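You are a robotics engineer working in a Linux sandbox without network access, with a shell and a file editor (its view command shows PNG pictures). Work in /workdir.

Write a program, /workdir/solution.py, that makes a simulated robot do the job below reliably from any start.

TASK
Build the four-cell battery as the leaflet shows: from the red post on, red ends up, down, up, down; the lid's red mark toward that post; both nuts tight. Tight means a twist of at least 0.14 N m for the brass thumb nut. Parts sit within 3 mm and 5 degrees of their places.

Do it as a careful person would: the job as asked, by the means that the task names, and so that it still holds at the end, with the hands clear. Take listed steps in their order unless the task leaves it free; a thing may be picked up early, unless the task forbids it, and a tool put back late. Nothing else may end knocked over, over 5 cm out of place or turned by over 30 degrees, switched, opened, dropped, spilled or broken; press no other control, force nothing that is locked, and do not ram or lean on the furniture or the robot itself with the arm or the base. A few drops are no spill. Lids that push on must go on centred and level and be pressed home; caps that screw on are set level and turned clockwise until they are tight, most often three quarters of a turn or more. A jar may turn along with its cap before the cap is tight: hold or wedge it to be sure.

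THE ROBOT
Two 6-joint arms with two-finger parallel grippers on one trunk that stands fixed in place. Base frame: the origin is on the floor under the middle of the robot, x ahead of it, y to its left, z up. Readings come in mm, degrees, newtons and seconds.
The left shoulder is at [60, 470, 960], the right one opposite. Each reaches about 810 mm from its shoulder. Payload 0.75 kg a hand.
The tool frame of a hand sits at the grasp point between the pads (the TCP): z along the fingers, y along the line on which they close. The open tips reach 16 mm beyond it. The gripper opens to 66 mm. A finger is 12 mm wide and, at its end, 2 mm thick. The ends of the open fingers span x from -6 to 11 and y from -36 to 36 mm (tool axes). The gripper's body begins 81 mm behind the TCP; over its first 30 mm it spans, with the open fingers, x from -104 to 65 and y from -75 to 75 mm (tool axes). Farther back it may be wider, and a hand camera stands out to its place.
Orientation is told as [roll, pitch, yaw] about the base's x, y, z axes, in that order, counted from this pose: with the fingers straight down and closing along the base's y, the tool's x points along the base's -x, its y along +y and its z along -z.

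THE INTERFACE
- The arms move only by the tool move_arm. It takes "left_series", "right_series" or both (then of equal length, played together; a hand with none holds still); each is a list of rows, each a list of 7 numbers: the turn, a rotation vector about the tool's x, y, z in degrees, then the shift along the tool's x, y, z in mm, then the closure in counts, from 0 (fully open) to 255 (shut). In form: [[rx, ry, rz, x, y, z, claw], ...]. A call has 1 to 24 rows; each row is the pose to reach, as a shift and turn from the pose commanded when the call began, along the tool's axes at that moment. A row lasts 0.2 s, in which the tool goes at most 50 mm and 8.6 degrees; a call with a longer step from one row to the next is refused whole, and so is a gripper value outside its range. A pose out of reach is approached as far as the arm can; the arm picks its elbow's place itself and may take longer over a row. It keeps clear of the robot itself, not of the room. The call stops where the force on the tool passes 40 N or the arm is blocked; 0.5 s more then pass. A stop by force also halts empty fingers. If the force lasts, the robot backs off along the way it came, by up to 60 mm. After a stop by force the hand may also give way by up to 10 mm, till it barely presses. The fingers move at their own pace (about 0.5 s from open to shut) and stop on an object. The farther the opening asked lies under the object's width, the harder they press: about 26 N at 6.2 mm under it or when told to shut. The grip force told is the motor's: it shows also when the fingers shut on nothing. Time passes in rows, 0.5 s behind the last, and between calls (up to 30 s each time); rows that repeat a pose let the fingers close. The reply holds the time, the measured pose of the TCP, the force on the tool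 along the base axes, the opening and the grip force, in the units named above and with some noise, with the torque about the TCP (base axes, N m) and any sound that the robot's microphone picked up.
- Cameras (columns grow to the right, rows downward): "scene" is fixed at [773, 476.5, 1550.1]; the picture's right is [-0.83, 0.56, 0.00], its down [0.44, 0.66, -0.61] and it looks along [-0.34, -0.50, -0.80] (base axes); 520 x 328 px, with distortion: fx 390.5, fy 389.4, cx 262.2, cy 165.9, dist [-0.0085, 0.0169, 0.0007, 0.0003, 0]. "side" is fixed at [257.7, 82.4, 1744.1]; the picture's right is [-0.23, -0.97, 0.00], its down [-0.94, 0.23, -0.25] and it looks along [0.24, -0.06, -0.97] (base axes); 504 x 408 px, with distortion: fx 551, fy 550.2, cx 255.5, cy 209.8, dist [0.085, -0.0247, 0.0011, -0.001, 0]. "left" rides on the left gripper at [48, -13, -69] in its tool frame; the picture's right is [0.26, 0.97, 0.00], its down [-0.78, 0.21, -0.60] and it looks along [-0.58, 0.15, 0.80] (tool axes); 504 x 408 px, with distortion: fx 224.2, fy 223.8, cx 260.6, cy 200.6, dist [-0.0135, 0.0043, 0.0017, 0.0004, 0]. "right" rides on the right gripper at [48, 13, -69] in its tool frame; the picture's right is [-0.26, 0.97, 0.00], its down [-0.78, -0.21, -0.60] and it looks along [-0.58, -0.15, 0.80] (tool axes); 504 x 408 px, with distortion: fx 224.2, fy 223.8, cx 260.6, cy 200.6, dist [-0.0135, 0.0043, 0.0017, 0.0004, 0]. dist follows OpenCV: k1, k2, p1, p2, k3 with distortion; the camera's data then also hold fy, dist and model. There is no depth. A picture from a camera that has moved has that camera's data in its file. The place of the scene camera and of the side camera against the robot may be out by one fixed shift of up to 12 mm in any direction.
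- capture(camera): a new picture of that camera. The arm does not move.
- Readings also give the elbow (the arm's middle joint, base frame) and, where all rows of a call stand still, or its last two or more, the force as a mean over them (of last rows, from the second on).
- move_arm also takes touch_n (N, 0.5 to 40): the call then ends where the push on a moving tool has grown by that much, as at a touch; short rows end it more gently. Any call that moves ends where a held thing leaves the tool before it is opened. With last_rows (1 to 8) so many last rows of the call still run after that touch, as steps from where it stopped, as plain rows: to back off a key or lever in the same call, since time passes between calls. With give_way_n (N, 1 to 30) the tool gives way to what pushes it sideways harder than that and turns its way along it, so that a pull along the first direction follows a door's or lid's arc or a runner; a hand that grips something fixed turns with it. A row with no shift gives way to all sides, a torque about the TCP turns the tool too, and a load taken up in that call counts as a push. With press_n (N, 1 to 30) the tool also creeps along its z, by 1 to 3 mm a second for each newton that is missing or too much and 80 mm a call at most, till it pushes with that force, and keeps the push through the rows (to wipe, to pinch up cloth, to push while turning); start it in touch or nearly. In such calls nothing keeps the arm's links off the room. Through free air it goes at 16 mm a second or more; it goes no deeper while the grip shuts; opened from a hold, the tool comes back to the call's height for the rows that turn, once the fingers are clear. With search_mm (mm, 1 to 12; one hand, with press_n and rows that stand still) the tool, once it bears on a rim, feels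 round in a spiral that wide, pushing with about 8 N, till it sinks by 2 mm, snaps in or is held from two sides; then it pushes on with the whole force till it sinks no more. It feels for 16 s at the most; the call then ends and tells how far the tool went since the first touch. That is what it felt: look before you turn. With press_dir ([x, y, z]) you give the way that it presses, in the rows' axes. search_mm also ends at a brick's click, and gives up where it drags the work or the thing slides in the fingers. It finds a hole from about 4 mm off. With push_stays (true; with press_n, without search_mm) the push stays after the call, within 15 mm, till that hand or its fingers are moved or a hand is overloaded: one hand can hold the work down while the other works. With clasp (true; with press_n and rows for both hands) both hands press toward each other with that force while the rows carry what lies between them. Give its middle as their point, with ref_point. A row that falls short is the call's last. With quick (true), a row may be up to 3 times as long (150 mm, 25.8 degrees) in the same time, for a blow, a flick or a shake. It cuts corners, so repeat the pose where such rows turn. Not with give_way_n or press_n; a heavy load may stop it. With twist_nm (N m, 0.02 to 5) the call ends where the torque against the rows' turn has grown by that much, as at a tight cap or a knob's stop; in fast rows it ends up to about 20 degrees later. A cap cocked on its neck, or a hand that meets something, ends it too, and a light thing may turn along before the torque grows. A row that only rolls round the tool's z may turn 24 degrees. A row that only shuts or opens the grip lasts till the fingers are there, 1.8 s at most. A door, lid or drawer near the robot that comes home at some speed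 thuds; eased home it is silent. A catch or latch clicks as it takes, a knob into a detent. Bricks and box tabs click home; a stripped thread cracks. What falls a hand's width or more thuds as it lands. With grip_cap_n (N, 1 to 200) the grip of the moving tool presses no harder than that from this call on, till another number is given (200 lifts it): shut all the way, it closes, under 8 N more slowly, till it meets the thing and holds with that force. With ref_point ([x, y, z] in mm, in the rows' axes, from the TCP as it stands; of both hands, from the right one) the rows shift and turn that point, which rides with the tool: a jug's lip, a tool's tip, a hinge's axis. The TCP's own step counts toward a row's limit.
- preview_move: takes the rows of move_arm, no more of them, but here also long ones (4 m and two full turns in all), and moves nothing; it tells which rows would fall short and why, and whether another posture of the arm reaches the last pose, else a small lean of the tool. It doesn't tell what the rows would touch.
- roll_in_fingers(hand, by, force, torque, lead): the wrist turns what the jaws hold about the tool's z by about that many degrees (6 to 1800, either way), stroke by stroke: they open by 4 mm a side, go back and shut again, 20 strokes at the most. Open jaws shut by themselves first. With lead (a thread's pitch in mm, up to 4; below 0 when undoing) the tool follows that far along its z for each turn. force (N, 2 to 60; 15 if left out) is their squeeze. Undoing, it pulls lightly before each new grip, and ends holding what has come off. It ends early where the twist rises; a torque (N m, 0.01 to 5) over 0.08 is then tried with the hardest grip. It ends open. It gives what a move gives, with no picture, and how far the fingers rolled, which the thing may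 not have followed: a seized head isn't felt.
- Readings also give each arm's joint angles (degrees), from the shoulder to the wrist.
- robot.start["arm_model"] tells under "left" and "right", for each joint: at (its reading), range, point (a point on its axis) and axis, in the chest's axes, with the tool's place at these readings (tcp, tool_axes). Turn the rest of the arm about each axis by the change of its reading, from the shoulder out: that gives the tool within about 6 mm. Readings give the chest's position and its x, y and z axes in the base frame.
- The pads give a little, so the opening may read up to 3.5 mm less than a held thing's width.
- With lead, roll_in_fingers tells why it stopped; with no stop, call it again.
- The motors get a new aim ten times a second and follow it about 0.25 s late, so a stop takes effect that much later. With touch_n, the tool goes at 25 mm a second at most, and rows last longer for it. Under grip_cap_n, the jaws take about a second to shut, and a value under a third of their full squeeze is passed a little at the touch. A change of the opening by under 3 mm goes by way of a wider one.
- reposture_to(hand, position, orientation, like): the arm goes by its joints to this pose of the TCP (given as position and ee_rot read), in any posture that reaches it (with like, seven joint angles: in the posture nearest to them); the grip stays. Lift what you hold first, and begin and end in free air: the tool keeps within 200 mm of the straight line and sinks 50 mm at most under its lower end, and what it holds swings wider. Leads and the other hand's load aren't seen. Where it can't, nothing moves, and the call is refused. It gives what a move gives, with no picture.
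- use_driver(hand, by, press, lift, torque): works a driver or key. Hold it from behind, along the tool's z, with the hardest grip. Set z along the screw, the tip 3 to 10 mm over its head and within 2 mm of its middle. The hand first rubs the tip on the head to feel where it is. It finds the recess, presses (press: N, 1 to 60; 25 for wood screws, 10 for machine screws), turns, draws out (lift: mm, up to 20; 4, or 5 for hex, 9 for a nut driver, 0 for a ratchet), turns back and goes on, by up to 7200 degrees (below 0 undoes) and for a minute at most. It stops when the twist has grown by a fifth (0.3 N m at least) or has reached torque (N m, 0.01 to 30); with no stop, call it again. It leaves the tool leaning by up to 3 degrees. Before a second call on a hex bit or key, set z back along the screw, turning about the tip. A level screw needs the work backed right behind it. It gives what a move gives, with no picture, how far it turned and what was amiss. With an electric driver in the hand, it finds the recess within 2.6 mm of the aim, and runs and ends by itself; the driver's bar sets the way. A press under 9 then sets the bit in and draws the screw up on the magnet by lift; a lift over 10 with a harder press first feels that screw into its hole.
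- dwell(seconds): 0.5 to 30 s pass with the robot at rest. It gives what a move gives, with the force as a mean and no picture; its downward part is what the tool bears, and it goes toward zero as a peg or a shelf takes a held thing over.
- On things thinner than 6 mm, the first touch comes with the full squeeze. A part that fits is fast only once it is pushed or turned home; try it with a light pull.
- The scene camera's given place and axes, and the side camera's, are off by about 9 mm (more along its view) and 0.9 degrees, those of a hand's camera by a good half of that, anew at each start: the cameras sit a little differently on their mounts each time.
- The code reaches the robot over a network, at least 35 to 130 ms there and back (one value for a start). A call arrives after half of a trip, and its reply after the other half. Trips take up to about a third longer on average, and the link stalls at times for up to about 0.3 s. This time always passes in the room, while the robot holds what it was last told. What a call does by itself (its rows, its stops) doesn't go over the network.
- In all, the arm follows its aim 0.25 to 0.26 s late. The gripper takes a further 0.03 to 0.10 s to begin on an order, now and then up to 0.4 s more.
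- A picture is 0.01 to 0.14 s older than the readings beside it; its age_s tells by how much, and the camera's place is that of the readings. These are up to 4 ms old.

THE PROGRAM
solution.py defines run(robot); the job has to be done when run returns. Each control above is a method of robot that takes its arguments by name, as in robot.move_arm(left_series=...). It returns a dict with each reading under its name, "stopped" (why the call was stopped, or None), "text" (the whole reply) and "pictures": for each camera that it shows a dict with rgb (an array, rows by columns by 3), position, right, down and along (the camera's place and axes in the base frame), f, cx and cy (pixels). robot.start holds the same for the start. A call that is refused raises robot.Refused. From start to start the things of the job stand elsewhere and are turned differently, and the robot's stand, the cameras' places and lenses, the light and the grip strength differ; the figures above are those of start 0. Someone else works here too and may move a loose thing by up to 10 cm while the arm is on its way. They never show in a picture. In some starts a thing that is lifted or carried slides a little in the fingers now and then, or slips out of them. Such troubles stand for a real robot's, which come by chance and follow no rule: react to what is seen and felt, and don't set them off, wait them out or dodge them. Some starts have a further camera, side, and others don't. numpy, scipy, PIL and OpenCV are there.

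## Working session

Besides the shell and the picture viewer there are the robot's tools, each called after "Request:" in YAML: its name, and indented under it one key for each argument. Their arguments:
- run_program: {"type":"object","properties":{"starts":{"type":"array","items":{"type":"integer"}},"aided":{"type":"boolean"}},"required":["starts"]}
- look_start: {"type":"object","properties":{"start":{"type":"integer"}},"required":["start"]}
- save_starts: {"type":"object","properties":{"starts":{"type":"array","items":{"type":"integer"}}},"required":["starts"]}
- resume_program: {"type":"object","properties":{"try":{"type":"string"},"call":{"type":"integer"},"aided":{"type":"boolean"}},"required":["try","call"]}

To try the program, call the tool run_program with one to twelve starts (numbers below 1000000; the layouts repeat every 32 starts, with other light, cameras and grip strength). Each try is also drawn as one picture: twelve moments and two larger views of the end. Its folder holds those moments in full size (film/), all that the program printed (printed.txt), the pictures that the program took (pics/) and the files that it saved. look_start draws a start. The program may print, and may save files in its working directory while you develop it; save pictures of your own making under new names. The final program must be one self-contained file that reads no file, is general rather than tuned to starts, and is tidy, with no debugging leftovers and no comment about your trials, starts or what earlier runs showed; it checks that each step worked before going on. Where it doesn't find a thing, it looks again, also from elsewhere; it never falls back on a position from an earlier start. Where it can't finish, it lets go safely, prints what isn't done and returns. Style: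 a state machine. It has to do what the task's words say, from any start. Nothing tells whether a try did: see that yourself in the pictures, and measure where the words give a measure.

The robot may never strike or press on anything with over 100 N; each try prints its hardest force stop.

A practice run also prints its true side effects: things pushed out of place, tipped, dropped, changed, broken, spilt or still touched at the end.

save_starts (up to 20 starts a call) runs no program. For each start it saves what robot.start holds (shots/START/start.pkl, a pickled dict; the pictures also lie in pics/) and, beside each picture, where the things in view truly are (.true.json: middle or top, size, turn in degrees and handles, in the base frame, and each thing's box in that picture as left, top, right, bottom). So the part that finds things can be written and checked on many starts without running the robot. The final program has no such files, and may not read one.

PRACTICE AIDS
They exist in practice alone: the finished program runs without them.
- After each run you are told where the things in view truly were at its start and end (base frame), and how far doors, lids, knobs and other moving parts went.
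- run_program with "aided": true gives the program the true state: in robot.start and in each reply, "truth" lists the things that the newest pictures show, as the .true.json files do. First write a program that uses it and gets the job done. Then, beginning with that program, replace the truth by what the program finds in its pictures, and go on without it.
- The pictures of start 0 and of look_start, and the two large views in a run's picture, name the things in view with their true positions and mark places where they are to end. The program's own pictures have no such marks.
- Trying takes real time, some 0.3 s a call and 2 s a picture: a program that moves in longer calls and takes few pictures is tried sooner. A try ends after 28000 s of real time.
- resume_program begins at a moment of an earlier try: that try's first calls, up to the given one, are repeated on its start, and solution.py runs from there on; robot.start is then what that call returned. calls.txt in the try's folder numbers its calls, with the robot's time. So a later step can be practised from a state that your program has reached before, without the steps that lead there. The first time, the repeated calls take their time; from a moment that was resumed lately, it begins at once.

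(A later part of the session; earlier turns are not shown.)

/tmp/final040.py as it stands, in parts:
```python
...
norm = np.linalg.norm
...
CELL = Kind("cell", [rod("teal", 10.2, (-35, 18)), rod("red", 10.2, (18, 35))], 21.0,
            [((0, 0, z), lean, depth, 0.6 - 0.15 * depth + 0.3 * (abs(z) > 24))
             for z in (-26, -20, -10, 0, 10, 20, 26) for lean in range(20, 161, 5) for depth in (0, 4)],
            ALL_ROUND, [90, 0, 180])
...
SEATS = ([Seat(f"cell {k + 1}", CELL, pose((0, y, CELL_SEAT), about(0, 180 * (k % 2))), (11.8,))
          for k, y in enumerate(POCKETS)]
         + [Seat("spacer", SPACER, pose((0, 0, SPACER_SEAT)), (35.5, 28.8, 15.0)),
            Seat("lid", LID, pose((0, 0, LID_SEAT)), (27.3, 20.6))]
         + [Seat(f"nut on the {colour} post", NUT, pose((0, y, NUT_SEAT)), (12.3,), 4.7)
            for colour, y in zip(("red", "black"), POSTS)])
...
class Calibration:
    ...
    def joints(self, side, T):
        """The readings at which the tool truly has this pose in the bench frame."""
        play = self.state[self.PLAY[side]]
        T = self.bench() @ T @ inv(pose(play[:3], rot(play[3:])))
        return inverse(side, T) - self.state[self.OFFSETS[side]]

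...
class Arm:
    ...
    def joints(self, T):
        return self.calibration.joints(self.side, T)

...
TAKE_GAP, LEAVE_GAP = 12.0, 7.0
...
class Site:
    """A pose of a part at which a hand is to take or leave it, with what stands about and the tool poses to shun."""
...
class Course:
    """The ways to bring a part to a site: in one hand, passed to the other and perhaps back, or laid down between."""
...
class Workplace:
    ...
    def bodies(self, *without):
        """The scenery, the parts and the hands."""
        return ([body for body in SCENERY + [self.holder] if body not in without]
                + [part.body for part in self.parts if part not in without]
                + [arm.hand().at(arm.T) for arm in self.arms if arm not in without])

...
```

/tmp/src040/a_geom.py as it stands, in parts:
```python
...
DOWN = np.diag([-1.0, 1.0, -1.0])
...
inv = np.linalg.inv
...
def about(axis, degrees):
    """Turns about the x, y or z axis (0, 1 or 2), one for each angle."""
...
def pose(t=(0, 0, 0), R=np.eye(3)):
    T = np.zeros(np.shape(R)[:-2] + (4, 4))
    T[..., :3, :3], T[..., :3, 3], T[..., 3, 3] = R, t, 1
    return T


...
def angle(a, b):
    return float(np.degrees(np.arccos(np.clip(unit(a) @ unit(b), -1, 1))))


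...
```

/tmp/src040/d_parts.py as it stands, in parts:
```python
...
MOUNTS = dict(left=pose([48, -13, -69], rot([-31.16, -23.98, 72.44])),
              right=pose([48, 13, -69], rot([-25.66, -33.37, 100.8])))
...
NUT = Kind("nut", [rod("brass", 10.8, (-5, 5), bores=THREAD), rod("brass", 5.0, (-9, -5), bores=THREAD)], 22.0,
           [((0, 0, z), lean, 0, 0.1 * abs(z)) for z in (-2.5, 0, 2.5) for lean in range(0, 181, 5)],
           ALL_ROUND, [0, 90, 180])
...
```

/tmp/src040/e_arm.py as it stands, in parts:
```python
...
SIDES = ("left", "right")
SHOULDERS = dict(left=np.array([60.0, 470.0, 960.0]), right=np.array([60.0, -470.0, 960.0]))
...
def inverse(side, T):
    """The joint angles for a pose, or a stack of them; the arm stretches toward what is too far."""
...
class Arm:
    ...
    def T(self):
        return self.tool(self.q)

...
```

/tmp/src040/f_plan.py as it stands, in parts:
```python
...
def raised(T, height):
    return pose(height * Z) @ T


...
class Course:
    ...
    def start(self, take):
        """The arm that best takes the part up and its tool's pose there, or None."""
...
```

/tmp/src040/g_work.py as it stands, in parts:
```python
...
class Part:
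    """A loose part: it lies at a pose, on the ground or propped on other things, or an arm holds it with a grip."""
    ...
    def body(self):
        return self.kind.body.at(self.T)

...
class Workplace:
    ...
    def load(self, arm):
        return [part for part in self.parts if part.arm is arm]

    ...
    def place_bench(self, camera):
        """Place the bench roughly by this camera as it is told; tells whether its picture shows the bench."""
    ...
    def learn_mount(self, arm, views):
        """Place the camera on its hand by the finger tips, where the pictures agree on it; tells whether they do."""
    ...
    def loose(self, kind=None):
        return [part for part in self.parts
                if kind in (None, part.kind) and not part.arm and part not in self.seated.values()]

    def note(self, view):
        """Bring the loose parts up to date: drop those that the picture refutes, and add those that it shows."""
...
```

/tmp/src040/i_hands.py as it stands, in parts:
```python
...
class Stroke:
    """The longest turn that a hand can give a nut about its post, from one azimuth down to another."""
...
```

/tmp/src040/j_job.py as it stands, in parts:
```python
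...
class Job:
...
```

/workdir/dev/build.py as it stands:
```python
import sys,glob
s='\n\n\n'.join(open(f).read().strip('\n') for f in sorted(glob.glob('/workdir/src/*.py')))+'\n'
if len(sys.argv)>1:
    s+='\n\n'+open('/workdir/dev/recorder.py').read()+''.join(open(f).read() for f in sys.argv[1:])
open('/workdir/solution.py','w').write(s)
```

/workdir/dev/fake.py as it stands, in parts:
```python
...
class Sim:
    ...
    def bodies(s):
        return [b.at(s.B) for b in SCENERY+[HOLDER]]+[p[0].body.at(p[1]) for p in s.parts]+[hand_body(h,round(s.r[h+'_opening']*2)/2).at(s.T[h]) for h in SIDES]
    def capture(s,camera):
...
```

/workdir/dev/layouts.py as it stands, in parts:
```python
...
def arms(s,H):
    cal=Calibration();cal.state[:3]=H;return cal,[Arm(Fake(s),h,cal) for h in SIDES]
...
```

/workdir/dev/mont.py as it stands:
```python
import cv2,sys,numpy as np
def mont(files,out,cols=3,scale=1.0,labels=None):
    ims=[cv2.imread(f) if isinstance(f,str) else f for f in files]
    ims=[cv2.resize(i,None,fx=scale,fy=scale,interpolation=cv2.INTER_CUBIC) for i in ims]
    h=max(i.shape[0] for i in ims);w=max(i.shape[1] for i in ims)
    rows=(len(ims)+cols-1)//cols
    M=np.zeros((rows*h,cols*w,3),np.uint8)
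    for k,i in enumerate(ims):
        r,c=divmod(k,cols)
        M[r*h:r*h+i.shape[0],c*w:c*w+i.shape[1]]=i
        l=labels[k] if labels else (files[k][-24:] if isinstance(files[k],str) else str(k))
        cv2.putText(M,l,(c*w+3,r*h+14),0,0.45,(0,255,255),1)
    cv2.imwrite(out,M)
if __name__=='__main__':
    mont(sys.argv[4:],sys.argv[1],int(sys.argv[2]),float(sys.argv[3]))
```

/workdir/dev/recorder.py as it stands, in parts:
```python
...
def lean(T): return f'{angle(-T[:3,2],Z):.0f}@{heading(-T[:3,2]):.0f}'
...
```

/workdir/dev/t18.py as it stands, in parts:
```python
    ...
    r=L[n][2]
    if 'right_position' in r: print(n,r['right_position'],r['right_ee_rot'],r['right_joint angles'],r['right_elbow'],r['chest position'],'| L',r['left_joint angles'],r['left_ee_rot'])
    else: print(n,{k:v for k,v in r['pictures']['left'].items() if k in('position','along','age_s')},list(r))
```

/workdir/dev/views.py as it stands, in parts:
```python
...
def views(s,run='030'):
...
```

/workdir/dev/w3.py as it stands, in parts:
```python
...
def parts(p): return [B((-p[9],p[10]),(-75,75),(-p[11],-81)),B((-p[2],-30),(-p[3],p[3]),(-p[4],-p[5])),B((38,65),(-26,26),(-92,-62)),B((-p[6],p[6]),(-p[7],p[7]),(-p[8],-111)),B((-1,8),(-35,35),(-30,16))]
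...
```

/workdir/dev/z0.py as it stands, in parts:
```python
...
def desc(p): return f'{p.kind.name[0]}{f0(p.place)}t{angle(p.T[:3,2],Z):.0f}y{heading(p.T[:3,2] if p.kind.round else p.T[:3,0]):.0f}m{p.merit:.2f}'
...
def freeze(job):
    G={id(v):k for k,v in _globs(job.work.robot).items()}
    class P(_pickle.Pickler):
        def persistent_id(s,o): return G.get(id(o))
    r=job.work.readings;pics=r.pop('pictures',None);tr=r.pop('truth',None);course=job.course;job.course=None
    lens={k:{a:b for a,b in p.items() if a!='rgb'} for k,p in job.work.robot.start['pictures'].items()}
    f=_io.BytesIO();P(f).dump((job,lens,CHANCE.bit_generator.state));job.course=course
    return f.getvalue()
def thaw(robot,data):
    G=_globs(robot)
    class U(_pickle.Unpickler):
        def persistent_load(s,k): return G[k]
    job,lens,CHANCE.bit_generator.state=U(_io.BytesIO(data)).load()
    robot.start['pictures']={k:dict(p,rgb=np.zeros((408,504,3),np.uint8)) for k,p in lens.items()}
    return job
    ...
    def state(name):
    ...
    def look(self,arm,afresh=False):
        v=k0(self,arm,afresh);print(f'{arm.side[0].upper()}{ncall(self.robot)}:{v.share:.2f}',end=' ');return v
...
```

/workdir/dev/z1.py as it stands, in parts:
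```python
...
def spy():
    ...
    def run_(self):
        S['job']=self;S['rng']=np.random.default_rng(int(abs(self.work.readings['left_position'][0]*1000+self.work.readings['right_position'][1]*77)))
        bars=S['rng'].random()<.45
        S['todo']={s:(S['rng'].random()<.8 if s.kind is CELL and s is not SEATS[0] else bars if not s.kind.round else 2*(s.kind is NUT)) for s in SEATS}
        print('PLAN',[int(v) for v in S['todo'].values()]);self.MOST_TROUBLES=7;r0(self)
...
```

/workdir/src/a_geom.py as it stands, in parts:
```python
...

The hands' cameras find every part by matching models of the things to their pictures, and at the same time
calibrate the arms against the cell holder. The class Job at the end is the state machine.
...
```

View /workdir/runs/040_start210/film.png

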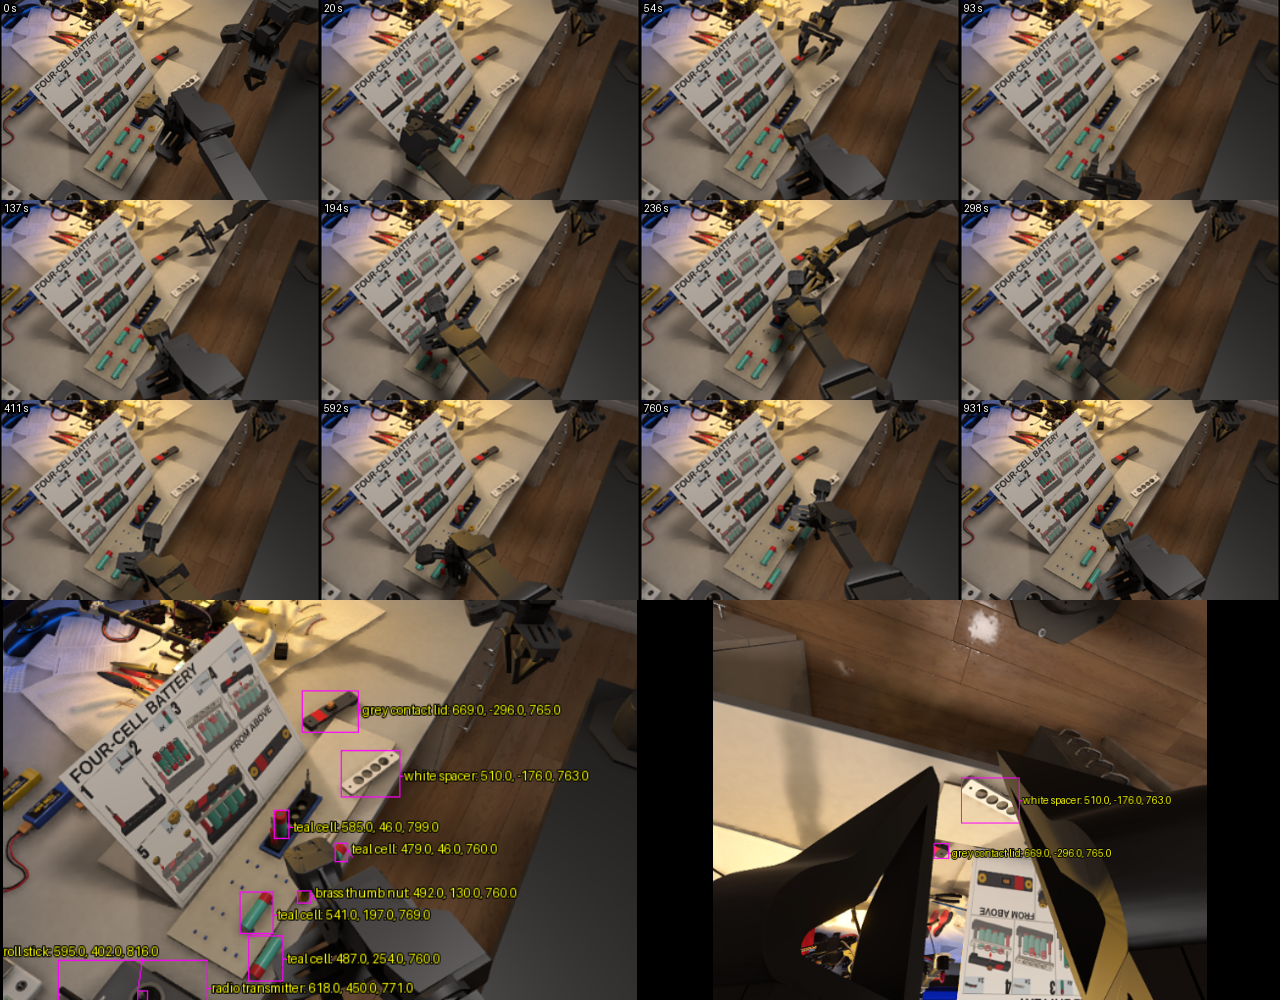

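View /workdir/runs/040_start202/film.png

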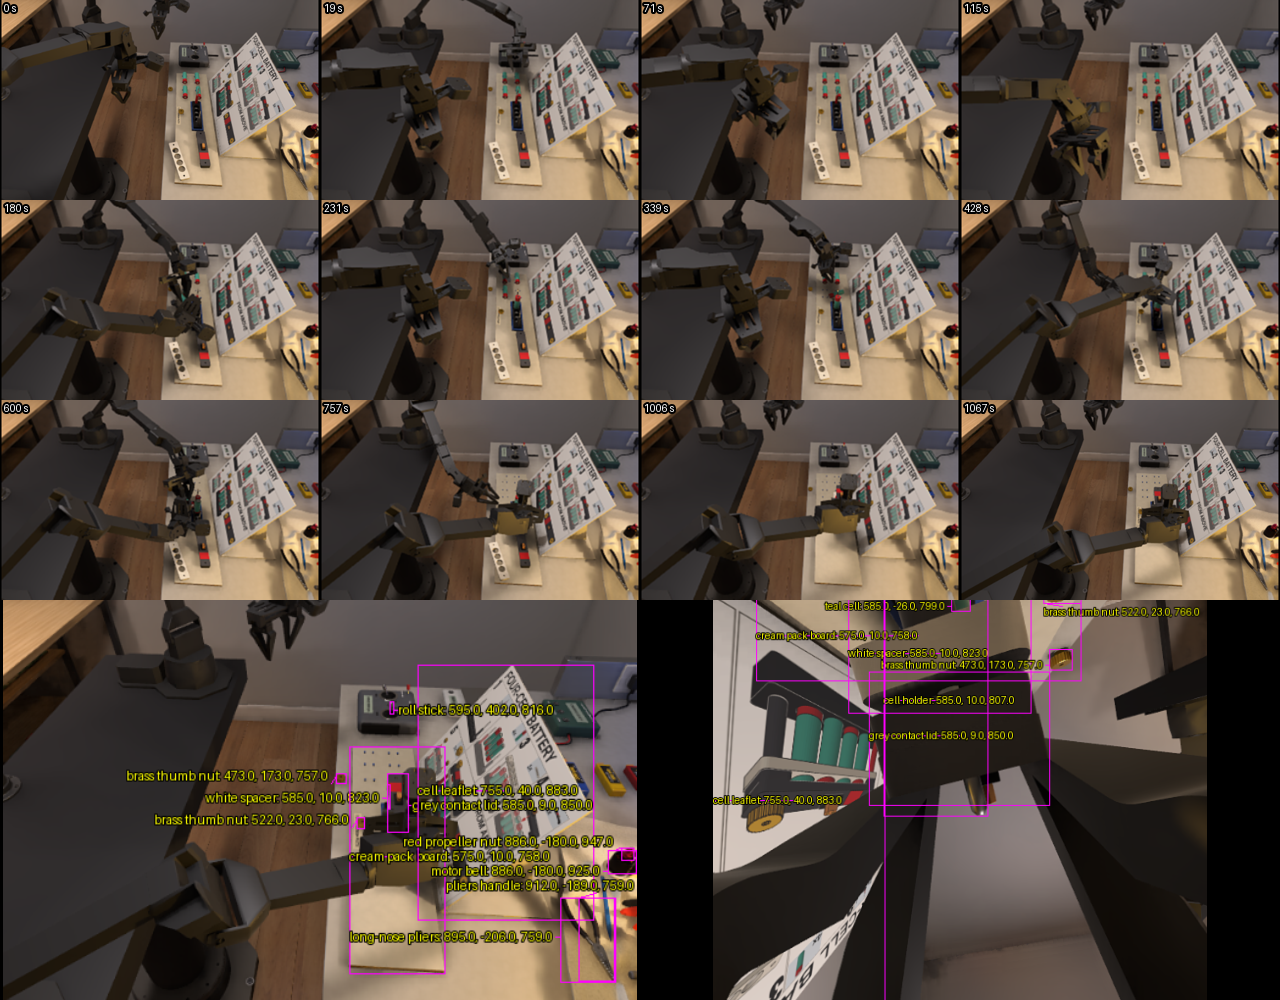

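```bash
cd /workdir/dev; export OMP_NUM_THREADS=1; ls ../runs/040_start202/film | tail -4; python3 - <<'E'
from lib import *
import json,glob
for f in sorted(glob.glob('/workdir/runs/040_start202/pics/*_right.json'))[-5:]+glob.glob('/workdir/runs/040_start202/film/*right*.json'):
    p=json.load(open(f));T=pose(p['position'],Rotation.from_matrix(np.array([p['right'],p['down'],p['along']]).T).as_matrix())@inv(MOUNTS['right'])
    print(f[-16:],np.round(T[:3,3]),np.round(inverse('right',T),1),'lean',round(angle(-T[:3,2],Z)))
    for dz in (-20,-32,-36): print('    ',dz,np.round(inverse('right',raised(T,dz)),1))
import pickle
s=pickle.load(open('/workdir/shots/10/start.pkl','rb'));print([j['range'] for j in s['arm_model']['right']['joints']] if 'joints' in s['arm_model']['right'] else s['arm_model']['right'])
E
cat > _cp.py <<'E'
_t=Job.regrasp
def regrasp(self): return self.report
Job.regrasp=regrasp
_p=Job.proceed
def proceed(self): return self.report if len(self.work.seated)>=2 else _p(self)
Job.proceed=proceed
E
cd ..; python3 dev/build.py dev/z0.py dev/_cp.py
```

```text
08_600s.png
09_757s.png
10_1006s.png
11_1067s.png
s/446_right.json [ 517. -273.  794.] [   3.2   47.4   90.3   69.    66.5 -129.6] lean 59
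     -20 [   3.2   50.3   89.4   69.8   65.8 -131.6]
     -32 [   3.2   52.1   88.7   70.2   65.5 -132.7]
     -36 [   3.2   52.7   88.5   70.4   65.3 -133.1]
s/451_right.json [ 522. -256.  786.] [   5.3   49.3   88.4   70.4   65.1 -129.4] lean 59
     -20 [   5.3   52.2   87.4   71.3   64.5 -131.3]
     -32 [   5.3   53.9   86.6   71.7   64.2 -132.4]
     -36 [   5.3   54.5   86.3   71.9   64.1 -132.7]
s/456_right.json [ 525. -236.  800.] [   7.6   47.9   87.6   71.    64.3 -127. ] lean 59
     -20 [   7.6   50.7   86.8   71.9   63.7 -129.1]
     -32 [   7.6   52.4   86.1   72.5   63.4 -130.2]
     -36 [   7.6   53.    85.9   72.6   63.3 -130.6]
s/461_right.json [584. -46. 892.] [ 26.   57.7  46.9  62.4  58.7 -87.4] lean 59
     -20 [ 26.   59.4  47.4  63.7  57.7 -89.7]
     -32 [ 26.   60.5  47.5  64.4  57.1 -91.1]
     -36 [ 26.   60.9  47.5  64.6  57.  -91.5]
s/465_right.json [581. -29. 878.] [ 27.2  61.1  44.5  66.3  57.7 -88. ] lean 62
     -20 [ 27.2  63.1  44.5  67.5  57.  -90.2]
     -32 [ 27.2  64.4  44.3  68.1  56.5 -91.4]
     -36 [ 27.2  64.8  44.2  68.4  56.4 -91.8]
{'at': [55.65, 34.13, 0.0, 52.14, 0.03, 94.72, 55.41], 'range': [[-175.0, 175.0], [-104.0, 70.0], [0.0, 0.0], [2.0, 178.0], [-175.0, 175.0], [-105.0, 126.0], [-175.0, 175.0]], 'point': [[60.0, -470.0, -48.0], [60.0, -470.0, 0.0], [60.0, -470.0, 0.0], [182.8, -290.3, 214.9], [295.4, -125.5, 227.9], [351.7, -43.2, 234.4], [350.6, -44.6, 129.7]], 'axis': [[0.0, 0.0, 1.0], [-0.8257, 0.5642, 0.0], [0.0, 0.0, 0.0], [-0.8257, 0.5642, 0.0], [0.563, 0.8239, 0.0651], [-0.8257, 0.5642, 0.0005], [-0.0102, -0.014, -0.9999]], 'slides': [False, False, False, False, False, False, False], 'tcp': [349.7, -46.0, 34.7], 'tool_axes': [[-1.0, -0.0034, 0.0094], [-0.0036, 0.9999, -0.014], [-0.0094, -0.014, -0.9999]]}
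```

Request:
run_program:
  starts: [210]
  aided: true

```text
start 210: the program ran to its end; ended at 452 s after 153 calls; force stops 0; side effects: none; picture: runs/041_start210/film.png
truly, at the start (base frame, mm): teal cell middle [540.0, 250.0, 769.0], turned 0.0 degrees; teal cell middle [540.0, 145.0, 769.0], turned 0.0 degrees; teal cell middle [600.0, 250.0, 769.0], turned 0.0 degrees; teal cell middle [600.0, 145.0, 769.0], turned 0.0 degrees; white spacer middle [510.0, -176.0, 763.0], turned 73.0 degrees; grey contact lid middle [669.0, -296.0, 765.0], turned -109.0 degrees; brass thumb nut middle [492.0, 130.0, 760.0], turned -102.0 degrees; brass thumb nut middle [527.0, 67.0, 766.0], turned 59.0 degrees; roll stick middle [595.0, 402.0, 816.0], turned to -0.0 degrees (shut -25.0, open 25.0); cell holder middle [585.0, 10.0, 807.0], turned -90.0 degrees; cream pack board middle [575.0, 10.0, 758.0], turned -90.0 degrees; transmitter power button middle [595.0, 450.0, 792.0], slid to -0.0 (shut 0.0, open 2.0); radio transmitter middle [618.0, 450.0, 771.0], turned -90.0 degrees; throttle stick middle [583.0, 498.0, 813.0], turned to -25.0 degrees (shut -25.0, open 25.0); cell leaflet middle [755.0, 40.0, 883.0], turned -90.0 degrees
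truly, at the end (base frame, mm): teal cell middle [540.0, 250.0, 769.0], turned 0.0 degrees; teal cell middle [584.0, 21.0, 799.0], turned -156.0 degrees; teal cell middle [600.0, 250.0, 769.0], turned 0.0 degrees; teal cell middle [584.0, 46.0, 799.0], turned -7.0 degrees; white spacer middle [510.0, -176.0, 763.0], turned 73.0 degrees; grey contact lid middle [669.0, -296.0, 765.0], turned -109.0 degrees; brass thumb nut middle [492.0, 130.0, 760.0], turned -103.0 degrees; brass thumb nut middle [527.0, 67.0, 766.0], turned 59.0 degrees; cell holder middle [585.0, 9.0, 807.0], turned -90.0 degrees; cream pack board middle [575.0, 10.0, 758.0], turned -90.0 degrees; cell leaflet middle [755.0, 40.0, 883.0], turned -90.0 degrees; roll stick middle [595.0, 402.0, 816.0], turned to -0.0 degrees (shut -25.0, open 25.0); transmitter power button middle [595.0, 450.0, 792.0], slid to -0.0 (shut 0.0, open 2.0); radio transmitter middle [618.0, 450.0, 771.0], turned -90.0 degrees; motor bell middle [886.0, -180.0, 925.0], turned to 0.0 degrees (shut 0.0, open 360.0); red propeller nut middle [886.0, -180.0, 947.0], turned -90.0 degrees
truly, parts that move: roll stick turns from -25 (shut) to 25 (open) degrees: -0 at the start, -0 to -0 on the way, -0 at the end; transmitter power button slides from 0 (shut) to 2 (open) mm: -0 at the start, -0 to -0 on the way, -0 at the end; throttle stick turns from -25 (shut) to 25 (open) degrees: -25 at the start, -25 to -25 on the way, -25 at the end; arming switch turns from -25 (shut) to 25 (open) degrees: -25 at the start, -25 to -25 on the way, -25 at the end; top parts cabinet drawer slides from 0 (shut) to 315 (open) mm: 0 at the start, 0 to 0 on the way, 0 at the end; motor bell turns from 0 (shut) to 360 (open) degrees: 0 at the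 start, 0 to 0 on the way, 0 at the end; pliers handle turns from 0 (shut) to 35 (open) degrees: 0 at the start, 0 to 0 on the way, 0 at the end; tare button slides from 0 (shut) to 2 (open) mm: -0 at the start, -0 to -0 on the way, -0 at the end
calls 153 cpu 170 troubles 0 the black post is not in place; the nut on the red post is not tight; the nut on the black post is not tight.
```

```bash
cd /workdir/dev; export OMP_NUM_THREADS=1; cut -c1-330 ../runs/041_start210/out.txt | tail -22; python3 - <<'E'
from lib import *
import pickle,json
L=pickle.load(open('/workdir/runs/041_start210/log.pkl','rb'));last=None;n=0
for name,kw,r in L:
    if 'right_position' in r: last=r
    if name=='capture' and kw['camera']=='right':
        p=r['pictures']['right'];T=pose(p['position'],Rotation.from_matrix(np.array([p['right'],p['down'],p['along']]).T).as_matrix())@inv(MOUNTS['right'])
        n+=1
        if n%4==0: print(np.round(inverse('right',T),1),last['right_joint angles'])
import glob
for f in sorted(glob.glob('/workdir/runs/040_start202/pics/*_right.json'))[:1]+sorted(glob.glob('/workdir/runs/040_start202/pics/*_left.json'))[:1]: print(open(f).read()[:200].replace('\n','').replace(' ',''))
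E
```

```text
#find_bench c0 t0  
#calibrate c4 t8  L6:0.73 L9:0.68 L13:0.74 L14:0.76 R18:0.71 R22:0.67 R25:0.73 R26:0.74 (cpu 30) 
#survey c28 t92  L31:0.78 R36:0.82 R39:0.80 R41:1.00 R44:0.76 R47:0.84 L50:0.88 (cpu 60) c[-45 136 10]t90y-90m1.76 l[84 -305 -9]t0y-19m1.69 c[-44 239 10]t90y-90m1.69 c[15 137 10]t90y-90m1.64 c[18 238 10]t90y-90m1.61 s[-75 -186 4]t0y163m1.56 n[-59 56 9]t0y-144m1.55 n[-94 118 2]t153y79m1.01 
#inspect c50 t191 cell 1 L52:0.72 -> c[16 135 10]t90y-90m1.69 
#take c52 t219  pick left 35@89 q47 L55:0.61 f0.77/0.6mm1d L57:0.57 f0.70/0.1mm0d L62:0.57 f0.88/0.7mm0d 
#carry c62 t253  L64:0.77 f0.68/0.9mm0d R67:0.63 f0.67/1.0mm1d R72:0.65 f0.63/0.1mm0d R80:0.64 f0.67/1.7mm1d 
#carry c80 t289  
#set_in c80 t289  R84:0.67 f0.80/0.1mm0d L85:0.76 f0.86/1.5mm1d R87:0.69 f0.58/1.0mm1d L88:0.77 f0.83/1.0mm1d 
  LOWER [-0.3 0.5 15.6 -0.0 0.1 0.1] 50@-127 right q38 10 [-0.7 -0.2 8.1] 2 [-0.8 -0.4 0.4]
  R96:0.73 f0.74/1.2mm1d L97:0.79 f0.90/0.1mm0d sit [-0.9 -0.2 -0.0 0.3 0.5 0.0] 
#book c97 t323  holder [-0.3 -0.3 0.2]
#inspect c97 t323 cell 2 L100:0.79 -> c[-44 135 10]t90y-91m1.76 
#take c100 t338  pick left 20@88 q60 L103:0.74 f0.82/0.6mm1d L109:0.67 f0.58/1.0mm1d L113:0.67 f0.60/0.8mm1d 
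#carry c113 t376  L116:0.68 f0.83/0.4mm1d R120:0.68 f0.67/1.6mm2d R122:0.78 f0.67/0.3mm0d R130:0.72 f0.73/0.7mm0d 
#carry c130 t413  
#set_in c130 t413  R135:0.65 f0.55/0.6mm1d L136:0.61 f0.57/1.6mm1d R142:0.69 f0.68/0.8mm1d L143:0.60 f0.59/1.4mm1d 
  LOWER [0.9 -0.3 17.2 0.1 -0.1 -0.1] 41@-126 right q35 11 [0.5 -0.9 10.0] 4 [0.3 -0.8 3.3] 1 [0.7 -0.8 0.1]
  R152:0.69 f0.81/1.9mm1d L153:0.68 f0.78/1.4mm1d sit [-0.6 -0.6 -0.4 -0.1 -0.7 -0.0] 
#book c153 t452  holder [-0.6 -0.7 0.2]
#report c153 t452  Not done: the cell 3 is not in place; the cell 4 is not in place; the spacer is not in place; the lid is not in place; the nut on the red post is not in place; the nut on the black post is not in place; the nut on the red post is not tight; the nut on the black post is not tight.
[  44.9   45.2   61.    -7.6   44.7 -131.1] [44.8, 45.1, 0.0, 61.3, -7.7, 44.5, -131.2]
[  44.6   37.3   78.1  -25.2   24.6 -120.7] [44.6, 37.2, 0.0, 78.3, -25.3, 24.6, -120.7]
[32.5 53.5 69.5 90.2 39.3  0.5] [32.6, 53.4, 0.0, 69.6, 90.2, 39.3, 0.5]
[  34.6   35.6   77.9   58.8   39.7 -133.7] [34.7, 35.4, 0.0, 78.1, 58.8, 39.6, -133.8]
[ 40.7  64.3  30.9  10.8  48.2 -14.5] [40.7, 63.9, 0.0, 31.7, 10.8, 47.9, -14.5]
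{"position":[289.4,-91.0,1044.5],"right":[0.2484,0.9686,-0.0138],"down":[0.7829,-0.1923,0.5916],"along":[0.5703,-0.1578,-0.8061],"f":224.2,"cx":260.6,"cy":200.6,"fy":223.8,"dis
{"position":[368.1,236.8,1070.1],"right":[-0.255,0.9669,0.0114],"down":[0.7839,0.1999,0.5879],"along":[0.5661,0.1588,-0.8088],"f":224.2,"cx":260.6,"cy":200.6,"fy":223.8,"dist":
```

```bash
cd /workdir/runs/040_start202; ls film; python3 - <<'E'
import cv2,numpy as np
g=lambda a:(255*(a/255)**.6).astype(np.uint8)
f=cv2.imread('film.png');e=cv2.resize(f[600:1000,713:1207],(504,408))
a=np.hstack([g(cv2.imread('pics/465_right.png')),g(e),g(cv2.imread('pics/466_left.png'))])
b=np.hstack([cv2.resize(cv2.imread('film/'+n),(756,477)) for n in ('10_1006s.png','11_1067s.png')])
cv2.imwrite('/workdir/pics/a.png',np.vstack([a,g(b)]))
E
sed -n 395,413p calls.txt | tr '\n' ';'
```

```text
00_0s.png
01_19s.png
02_71s.png
03_115s.png
04_180s.png
05_231s.png
06_339s.png
07_428s.png
08_600s.png
09_757s.png
10_1006s.png
11_1067s.png
395 972.4 s move_arm;396 972.5 s capture;397 977.6 s move_arm;398 982.0 s move_arm;399 982.1 s capture;400 985.7 s move_arm;401 987.1 s move_arm;402 988.5 s move_arm;403 990.0 s move_arm;404 990.1 s capture;405 994.1 s move_arm;406 995.5 s move_arm;407 996.7 s move_arm;408 999.1 s move_arm;409 999.3 s capture;410 1005.7 s move_arm;411 1018.2 s move_arm;412 1020.8 s move_arm;413 1020.9 s capture;
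```

View /workdir/pics/a.png

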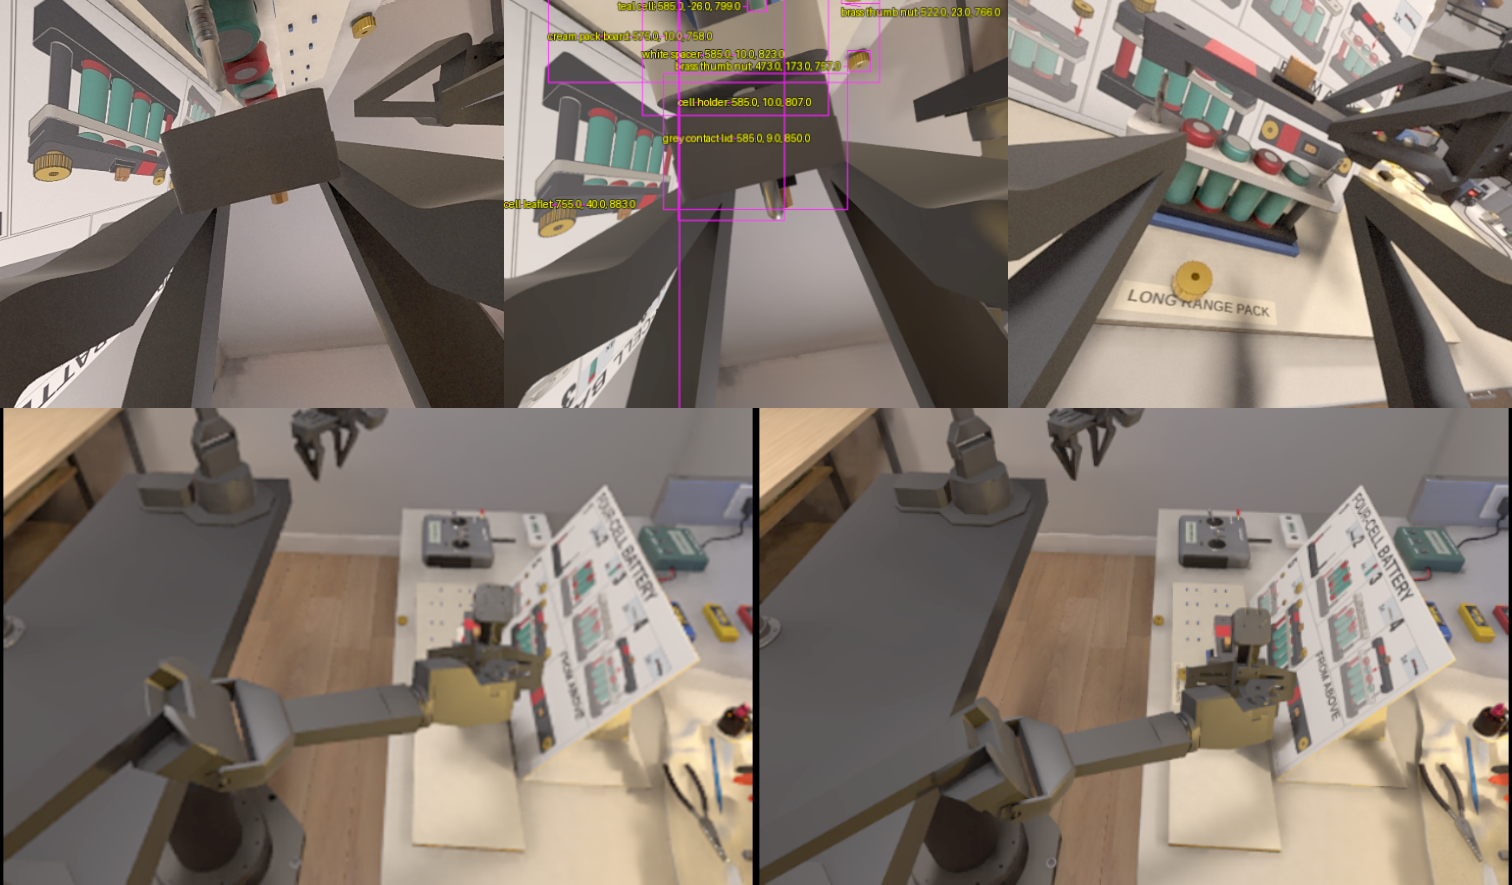

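```bash
cd /workdir/dev; export OMP_NUM_THREADS=1; ls ../runs/040_start210/pics | grep png | tr '\n' ' ' | cut -c1-700; cat > h1.py <<'E'
"""rebuild the state of an unlogged try from its pictures, up to the end of the first survey"""
from lib import *
import lib,json,glob,pickle,sys,time
exec(open('/workdir/dev/recorder.py').read());exec(open('/workdir/dev/z0.py').read())
d='/workdir/runs/'+sys.argv[1]+'/pics/';N=int(sys.argv[2])
def load(f): return dict(json.load(open(f)),rgb=cv2.imread(f[:-4]+'png')[...,::-1])
files=sorted(glob.glob(d+'*.json'))
def rd(side,T,op=66.): return {side+'_position':T[:3,3],side+'_ee_rot':Rotation.from_matrix(T[:3,:3]@inv(DOWN)).as_euler('xyz',degrees=True),side+'_opening':op}
def tool(side,p): return pose(p['position'],Rotation.from_matrix(np.array([p['right'],p['down'],p['along']]).T).as_matrix())@inv(MOUNTS[side])
def parked(side): o=np.sign(SHOULDERS[side][1]);return rd(side,pose((330,300*o,1010),about(2,-30*o)@DOWN))
class R:
    Refused=KeyError
    start=dict(pictures={f.split('_')[-1][:-5]:load(f) for f in files if '/000_' in f})
    def capture(s,camera): return dict(pictures={camera:s.p})
r=R()
for s in SIDES: r.start.update(rd(s,tool(s,r.start['pictures'][s])))
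job=Job(r);w=job.work;count=dict(left=0,right=0);views=dict(left=[],right=[]);done=0
for f in [f for f in files if '/000_' not in f]:
    cam=f.split('_')[-1][:-5];r.p=load(f)
    if cam not in SIDES:
        print(f[-14:],w.place_bench(cam));continue
    arm=w.arms[SIDES.index(cam)];k=count[cam];count[cam]+=1
    for s in SIDES: w.readings.update(parked(s))
    w.readings.update(rd(cam,tool(cam,r.p),30. if k==1 else 66.))
    v=w.look(arm,afresh=k==0);views[cam].append(v)
    if k==2: print('mount',w.learn_mount(arm,views[cam]))
    if k>=3: w.note(v)
    print(f[-14:],round(v.share,2),*[desc(p) for p in w.loose()],flush=True);done+=1
    if done>=N: break
for s in SIDES: w.readings.update(parked(s))
print(np.round(w.calibration.state,1))
pickle.dump(freeze(job),open('/tmp/h1.pkl','wb'))
E
nohup python3 -u h1.py 040_start210 16 > /tmp/h1.out 2>&1 &
cat > /workdir/solution.py <<'E'
def run(robot):
    r = robot.start
    print({k: v for k, v in r.items() if k.startswith(("right", "left_pos", "stopped", "time"))})
E
sleep 8; cat /tmp/h1.out
```

```text
000_left.png 000_right.png 000_scene.png 000_side.png 001_scene.png 002_side.png 008_left.png 012_left.png 019_left.png 020_left.png 026_right.png 031_right.png 035_right.png 036_right.png 043_left.png 050_right.png 054_right.png 058_right.png 063_right.png 067_right.png 071_left.png 074_left.png 078_left.png 082_left.png 087_left.png 089_left.png 093_right.png 095_right.png 107_right.png 112_right.png 113_left.png 116_right.png 117_left.png 126_right.png 127_left.png 131_left.png 135_left.png 140_left.png 145_left.png 148_left.png 159_left.png 163_left.png 165_left.png 171_left.png 174_left.png 185_left.png 189_left.png 191_left.png 195_left.png 199_left.png 213_left.png 217_left.png 221_le
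001_scene.json False
/002_side.json True
/008_left.json 0.71
/012_left.json 0.67
mount True
/019_left.json 0.75
```

Request:
resume_program:
  try: "040_start202"
  call: 427

```text
start 202: the program ran to its end; ended at 1047 s after 0 calls; force stops 0; side effects: lp lid is still touched; lp lid does not stay where it was left; picture: runs/042_start202/film.png
truly, at the start (base frame, mm): teal cell middle [540.0, 250.0, 769.0], turned 0.0 degrees; teal cell middle [540.0, 145.0, 769.0], turned 0.0 degrees; teal cell middle [600.0, 250.0, 769.0], turned 0.0 degrees; teal cell middle [600.0, 145.0, 769.0], turned 0.0 degrees; white spacer middle [512.0, -201.0, 763.0], turned 107.0 degrees; grey contact lid middle [597.0, -152.0, 774.0], turned 93.0 degrees; brass thumb nut middle [473.0, 173.0, 757.0], turned 178.0 degrees; brass thumb nut middle [522.0, 23.0, 766.0], turned 104.0 degrees; roll stick middle [595.0, 402.0, 816.0], turned to -0.0 degrees (shut -25.0, open 25.0); cell holder middle [585.0, 10.0, 807.0], turned -90.0 degrees; cream pack board middle [575.0, 10.0, 758.0], turned -90.0 degrees; radio transmitter middle [618.0, 450.0, 771.0], turned -90.0 degrees; throttle stick middle [583.0, 498.0, 813.0], turned to -25.0 degrees (shut -25.0, open 25.0); arming switch middle [650.0, 518.0, 806.0], turned to -25.0 degrees (shut -25.0, open 25.0); cell leaflet middle [755.0, 40.0, 883.0], turned -90.0 degrees
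truly, at the end (base frame, mm): teal cell middle [585.0, -27.0, 799.0], turned 173.0 degrees; teal cell middle [585.0, 22.0, 799.0], turned 48.0 degrees; teal cell middle [585.0, -3.0, 799.0], turned -6.0 degrees; teal cell middle [585.0, 46.0, 799.0], turned -7.0 degrees; white spacer middle [585.0, 10.0, 823.0], turned 90.0 degrees; grey contact lid middle [585.0, 9.0, 854.0], turned -89.0 degrees; brass thumb nut middle [473.0, 173.0, 757.0], turned 178.0 degrees; brass thumb nut middle [522.0, 23.0, 766.0], turned 104.0 degrees; cell holder middle [585.0, 10.0, 807.0], turned -90.0 degrees; cream pack board middle [575.0, 10.0, 758.0], turned -90.0 degrees; cell leaflet middle [755.0, 40.0, 883.0], turned -90.0 degrees; motor bell middle [886.0, -180.0, 925.0], turned to 0.0 degrees (shut 0.0, open 360.0); red propeller nut middle [886.0, -180.0, 947.0], turned -90.0 degrees; long-nose pliers middle [895.0, -206.0, 759.0], turned -85.0 degrees; pliers handle middle [912.0, -189.0, 759.0], turned to 0.0 degrees (shut 0.0, open 35.0); roll stick middle [595.0, 402.0, 816.0], turned to -0.0 degrees (shut -25.0, open 25.0)
truly, parts that move: roll stick turns from -25 (shut) to 25 (open) degrees: -0 at the start, -0 to -0 on the way, -0 at the end; throttle stick turns from -25 (shut) to 25 (open) degrees: -25 at the start, -25 to -25 on the way, -25 at the end; arming switch turns from -25 (shut) to 25 (open) degrees: -25 at the start, -25 to -25 on the way, -25 at the end; tare button slides from 0 (shut) to 2 (open) mm: -0 at the start, -0 to -0 on the way, -0 at the end; motor bell turns from 0 (shut) to 360 (open) degrees: 0 at the start, 0 to 0 on the way, 0 at the end; top parts cabinet drawer slides from 0 (shut) to 315 (open) mm: 0 at the start, 0 to 0 on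 the way, 0 at the end; pliers handle turns from 0 (shut) to 35 (open) degrees: 0 at the start, 0 to 0 on the way, 0 at the end
{'stopped': None, 'time': 1046.7, 'left_position': [506.0, 16.0, 859.0], 'right_position': [584.8, -27.4, 851.6], 'right_ee_rot': [6.6, -62.3, 85.6], 'right_force': [0.8, -0.6, 1.2], 'right_wrist_torque': [-0.13, 0.08, 0.11], 'right_opening': 31.0, 'right_gripper_force': 23.3, 'right_joint angles': [26.4, 70.5, 0.0, 31.0, 64.8, 64.1, -86.5], 'right_elbow': [331.1, -335.1, 1004.1], "right joints allow a turn about the tool's z of": [260.0, -80.0]}
```

```bash
cd /workdir/dev; cp /tmp/final040.py ../solution.py; export OMP_NUM_THREADS=1; tail -12 /tmp/h1.out | cut -c1-400; ls ../runs/040_start210/pics | grep png | tr '\n' ' ' | cut -c680-1300; cat > h2.py <<'E'
from lib import *
import lib,pickle,time
exec(open('/workdir/dev/recorder.py').read());exec(open('/workdir/dev/z0.py').read())
class R: Refused=KeyError;start={}
A=thaw(R(),pickle.load(open('/tmp/h1.pkl','rb')));B=thaw(R(),pickle.load(open('/workdir/runs/041_start210/cps.pkl','rb'))[97][1])
print(np.round(B.work.calibration.state,1))
for job in (A,B):
    w=job.work
    if not w.seated:
        p=min(w.loose(CELL),key=lambda p:norm(p.place-(15,135,10)));p.T=SEATS[0].T;w.seated[SEATS[0]]=p
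    seat=SEATS[1];part=min(w.loose(CELL),key=lambda p:norm(p.place));ob=w.bodies(part,*w.arms)
    leave=Site(CELL,w.holder.T@seat.T,ob,LEAVE_GAP,seat.catches[0]+12,1.0)
    c=Course(w.arms,leave,ob)
    for arm in w.arms: print(arm.side,[(round(o[0],1),lean(o[2]),np.round(arm.joints(o[2])[1:3]).tolist()) for o in c.finals[arm]])
E
timeout 200 python3 h2.py
```

```text
035_right.json 0.73 c[-45 136 10]t90y-90m1.76 l[84 -315 -10]t3y-23m1.29
036_right.json 0.72 c[-45 136 10]t90y-90m1.76 c[15 137 10]t90y-90m1.58 l[84 -315 -10]t3y-23m1.29 n[-58 57 9]t0y-64m1.48
/043_left.json 0.77 c[-45 136 10]t90y-90m1.76 c[16 240 10]t90y-89m1.64 c[15 137 10]t90y-90m1.58 c[-44 240 10]t90y-89m1.56 l[84 -315 -10]t3y-23m1.29 n[-58 57 9]t0y-64m1.48 n[-94 121 0]t0y104m1.09
050_right.json 0.81 c[-45 136 10]t90y-90m1.76 c[16 240 10]t90y-89m1.64 c[15 137 10]t90y-90m1.58 c[-44 240 10]t90y-89m1.56 l[82 -308 -6]t1y-20m1.33 n[-58 57 9]t0y-64m1.48 n[-94 121 0]t0y104m1.09
054_right.json 0.83 c[-45 136 10]t90y-90m1.76 c[16 240 10]t90y-89m1.64 c[15 137 10]t90y-90m1.58 c[-44 240 10]t90y-89m1.56 l[82 -308 -6]t1y-20m1.33 n[-58 56 9]t0y-160m1.51
058_right.json 1.0 c[-45 136 10]t90y-90m1.76 c[16 240 10]t90y-89m1.64 l[84 -306 -9]t0y-20m1.60 c[15 137 10]t90y-90m1.58 c[-44 240 10]t90y-89m1.56 n[-58 56 9]t0y-160m1.51
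063_right.json 0.75 c[-45 136 10]t90y-90m1.76 c[16 240 10]t90y-89m1.64 l[84 -306 -9]t0y-20m1.60 c[15 137 10]t90y-90m1.58 c[-44 240 10]t90y-89m1.56 n[-58 56 9]t0y-160m1.51
067_right.json 0.85 c[-45 136 10]t90y-90m1.76 c[16 240 10]t90y-89m1.64 l[84 -306 -9]t0y-20m1.60 c[15 137 10]t90y-90m1.58 c[-44 240 10]t90y-89m1.56 s[-75 -186 4]t0y163m1.54 n[-58 56 9]t0y-160m1.51
/071_left.json 0.88 c[-45 136 10]t90y-90m1.76 c[-44 239 10]t90y-90m1.71 c[16 240 10]t90y-89m1.64 l[84 -306 -9]t0y-20m1.60 c[15 137 10]t90y-90m1.58 s[-75 -186 4]t0y163m1.54 n[-58 56 9]t0y-160m1.51
/074_left.json 0.69 c[-45 135 11]t92y-89m1.88 c[16 241 10]t90y-89m1.86 c[-44 239 10]t90y-90m1.71 c[16 135 10]t90y-90m1.69 l[84 -306 -9]t0y-20m1.60 s[-75 -186 4]t0y163m1.54 n[-58 56 9]t0y-160m1.51
[589.5  13.3 758.9   0.4   0.8  -0.2   0.2  -1.1   0.    5.2  -4.9  -3.2  -0.4  -0.3   0.    0.4   0.1  -0.3  -0.    0.1   0.    0.   -0.2  -0.2   0.3   1.4  -2.2  -3.8
   1.2  -0.    1.    0.1  -0.3  -0.1  -0.4   0.1   0.2   0.   -0.   -0. ]
g 217_left.png 221_left.png 225_left.png 228_left.png 240_left.png 245_left.png 247_left.png 251_left.png 254_left.png 263_left.png 267_left.png 270_left.png 274_left.png 277_left.png 
[589.   13.5 758.9   0.3   0.7   0.   -0.1  -1.    0.    5.   -5.   -3.1  -0.4  -0.3   0.1   0.4  -0.2   0.2  -0.1   0.1   0.   -0.   -0.1  -0.2   0.3   1.3  -2.3  -3.6
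   1.2  -0.    1.    0.1  -0.3  -0.1  -0.6   0.2   0.2  -0.1  -0.   -0.1]
left []
right []
left []
right [(np.float64(6.6), '40@-120', [68.0, 28.0])]
```

```bash
cd /workdir/dev; export OMP_NUM_THREADS=1; cat > h3.py <<'E'
from lib import *
import lib,pickle,time,sys
exec(open('/workdir/dev/recorder.py').read());exec(open('/workdir/dev/z0.py').read())
class R: Refused=KeyError;start={}
job=thaw(R(),pickle.load(open('/tmp/h1.pkl','rb')));w=job.work
w.calibration.state[0]+=float(sys.argv[1])
w.parts=[p for p in w.parts if p.kind is NUT]
for k,seat in enumerate(SEATS[:7]):
    ob=w.bodies(*w.arms)
    for least,gap,up in ((1.0,7,0),(1.0,7,5),(0,7,5),(-1,5,5),(-1,5,8)):
        t=time.process_time()
        leave=Site(seat.kind,raised(seat.T,up),ob,gap,seat.catches[0]+12-up,least)
        c=Course(w.arms,leave,ob)
        print(seat.name,least,gap,up,'%.0fs'%(time.process_time()-t),*[arm.side[0]+str([f'{o[0]:.1f} {lean(o[2])} {arm.joints(o[2])[1]:.0f}' for o in c.finals[arm][:2]])+str(len(c.finals[arm])) for arm in w.arms],flush=True)
        if min([o[0] for a in w.arms for o in c.finals[a]],default=99)<3.5: break
    p=Part(seat.kind,seat.T);w.parts.append(p);w.seated[seat]=p
    if k==3: w.parts=[p for p in w.parts if p.kind is not NUT]
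for seat in SEATS[6:]:
    try: s=Stroke(w.arms,seat.T[:3,3].copy(),[b for b in w.bodies(*w.arms) if b.solids is not NUT.body.solids]);print('stroke',s.arm.side,s.high-s.low)
    except Trouble as e: print(e)
E
timeout 100 python3 -u h3.py 0 > /tmp/o1 2>&1 & timeout 100 python3 -u h3.py 6 > /tmp/o2 2>&1; wait; cat /tmp/o1; echo; cat /tmp/o2
```

```text
cell 1 1.0 7 0 3s l['1.2 60@98 60', '1.3 45@98 62']6 r['2.0 50@-128 65', '2.2 70@-150 62']6
cell 2 1.0 7 0 3s l[]0 r[]0
cell 2 1.0 7 5 3s l['5.9 40@98 68']1 r['4.5 40@-128 65', '5.5 40@-120 66']2
cell 2 0 7 5 3s l['4.4 40@105 63', '5.3 60@90 68']2 r['3.7 50@-135 58', '4.1 50@-135 61']3
cell 2 -1 5 5 3s l['3.1 40@105 63', '4.1 60@90 68']3 r['2.2 50@-135 58', '2.6 50@-135 61']6
cell 3 1.0 7 0 3s l[]0 r['3.6 65@-98 68', '3.7 65@-98 68']3
cell 3 1.0 7 5 3s l[]0 r['3.4 65@-98 68', '3.5 60@-98 68']3
cell 4 1.0 7 0 3s l[]0 r['1.7 60@-98 64', '2.2 60@-98 64']6
spacer 1.0 7 0 0s l['3.0 60@90 68', '3.0 60@90 68']6 r['4.3 60@-90 68', '4.3 60@-90 68']4
lid 1.0 7 0 0s l['3.3 60@90 68', '3.4 60@90 66']6 r['4.6 60@-90 67', '4.7 60@-90 67']2
nut on the red post 1.0 7 0 2s l['0.6 40@135 45', '0.8 65@105 51']6 r['1.6 70@-150 63', '1.6 75@-150 64']3
stroke left 95
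stroke right 75

cell 1 1.0 7 0 3s l['1.4 50@98 62', '1.5 65@98 62']6 r['2.1 55@-128 63', '2.4 65@-150 63']6
cell 2 1.0 7 0 3s l[]0 r[]0
cell 2 1.0 7 5 3s l[]0 r['5.6 40@-128 68', '7.0 40@-128 65']2
cell 2 0 7 5 3s l['5.0 40@105 65']1 r['3.8 50@-135 59', '4.2 50@-135 62']3
cell 2 -1 5 5 3s l['3.7 40@105 65', '8.5 35@105 67']2 r['2.3 50@-135 59', '2.7 50@-135 62']6
cell 3 1.0 7 0 3s l[]0 r[]0
cell 3 1.0 7 5 3s l[]0 r['4.6 60@-98 68', '4.9 40@-113 67']2
cell 3 0 7 5 3s l[]0 r['3.8 60@-98 68', '4.3 40@-113 67']2
cell 3 -1 5 5 3s l['5.1 45@105 66']1 r['3.3 60@-98 68', '3.4 40@-120 63']3
cell 4 1.0 7 0 3s l[]0 r['2.0 60@-98 66', '2.5 60@-98 66']6
spacer 1.0 7 0 0s l['3.5 60@90 68', '3.5 60@90 68']6 r[]0
lid 1.0 7 0 0s l['3.8 60@90 67', '3.9 60@90 66']4 r[]0
lid 1.0 7 5 0s l['3.0 60@90 66', '3.0 60@90 66']4 r[]0
nut on the red post 1.0 7 0 2s l['0.6 40@135 46', '0.7 70@172 50']6 r['1.8 70@-150 64', '1.8 75@-150 65']3
stroke left 85
stroke right 75
```

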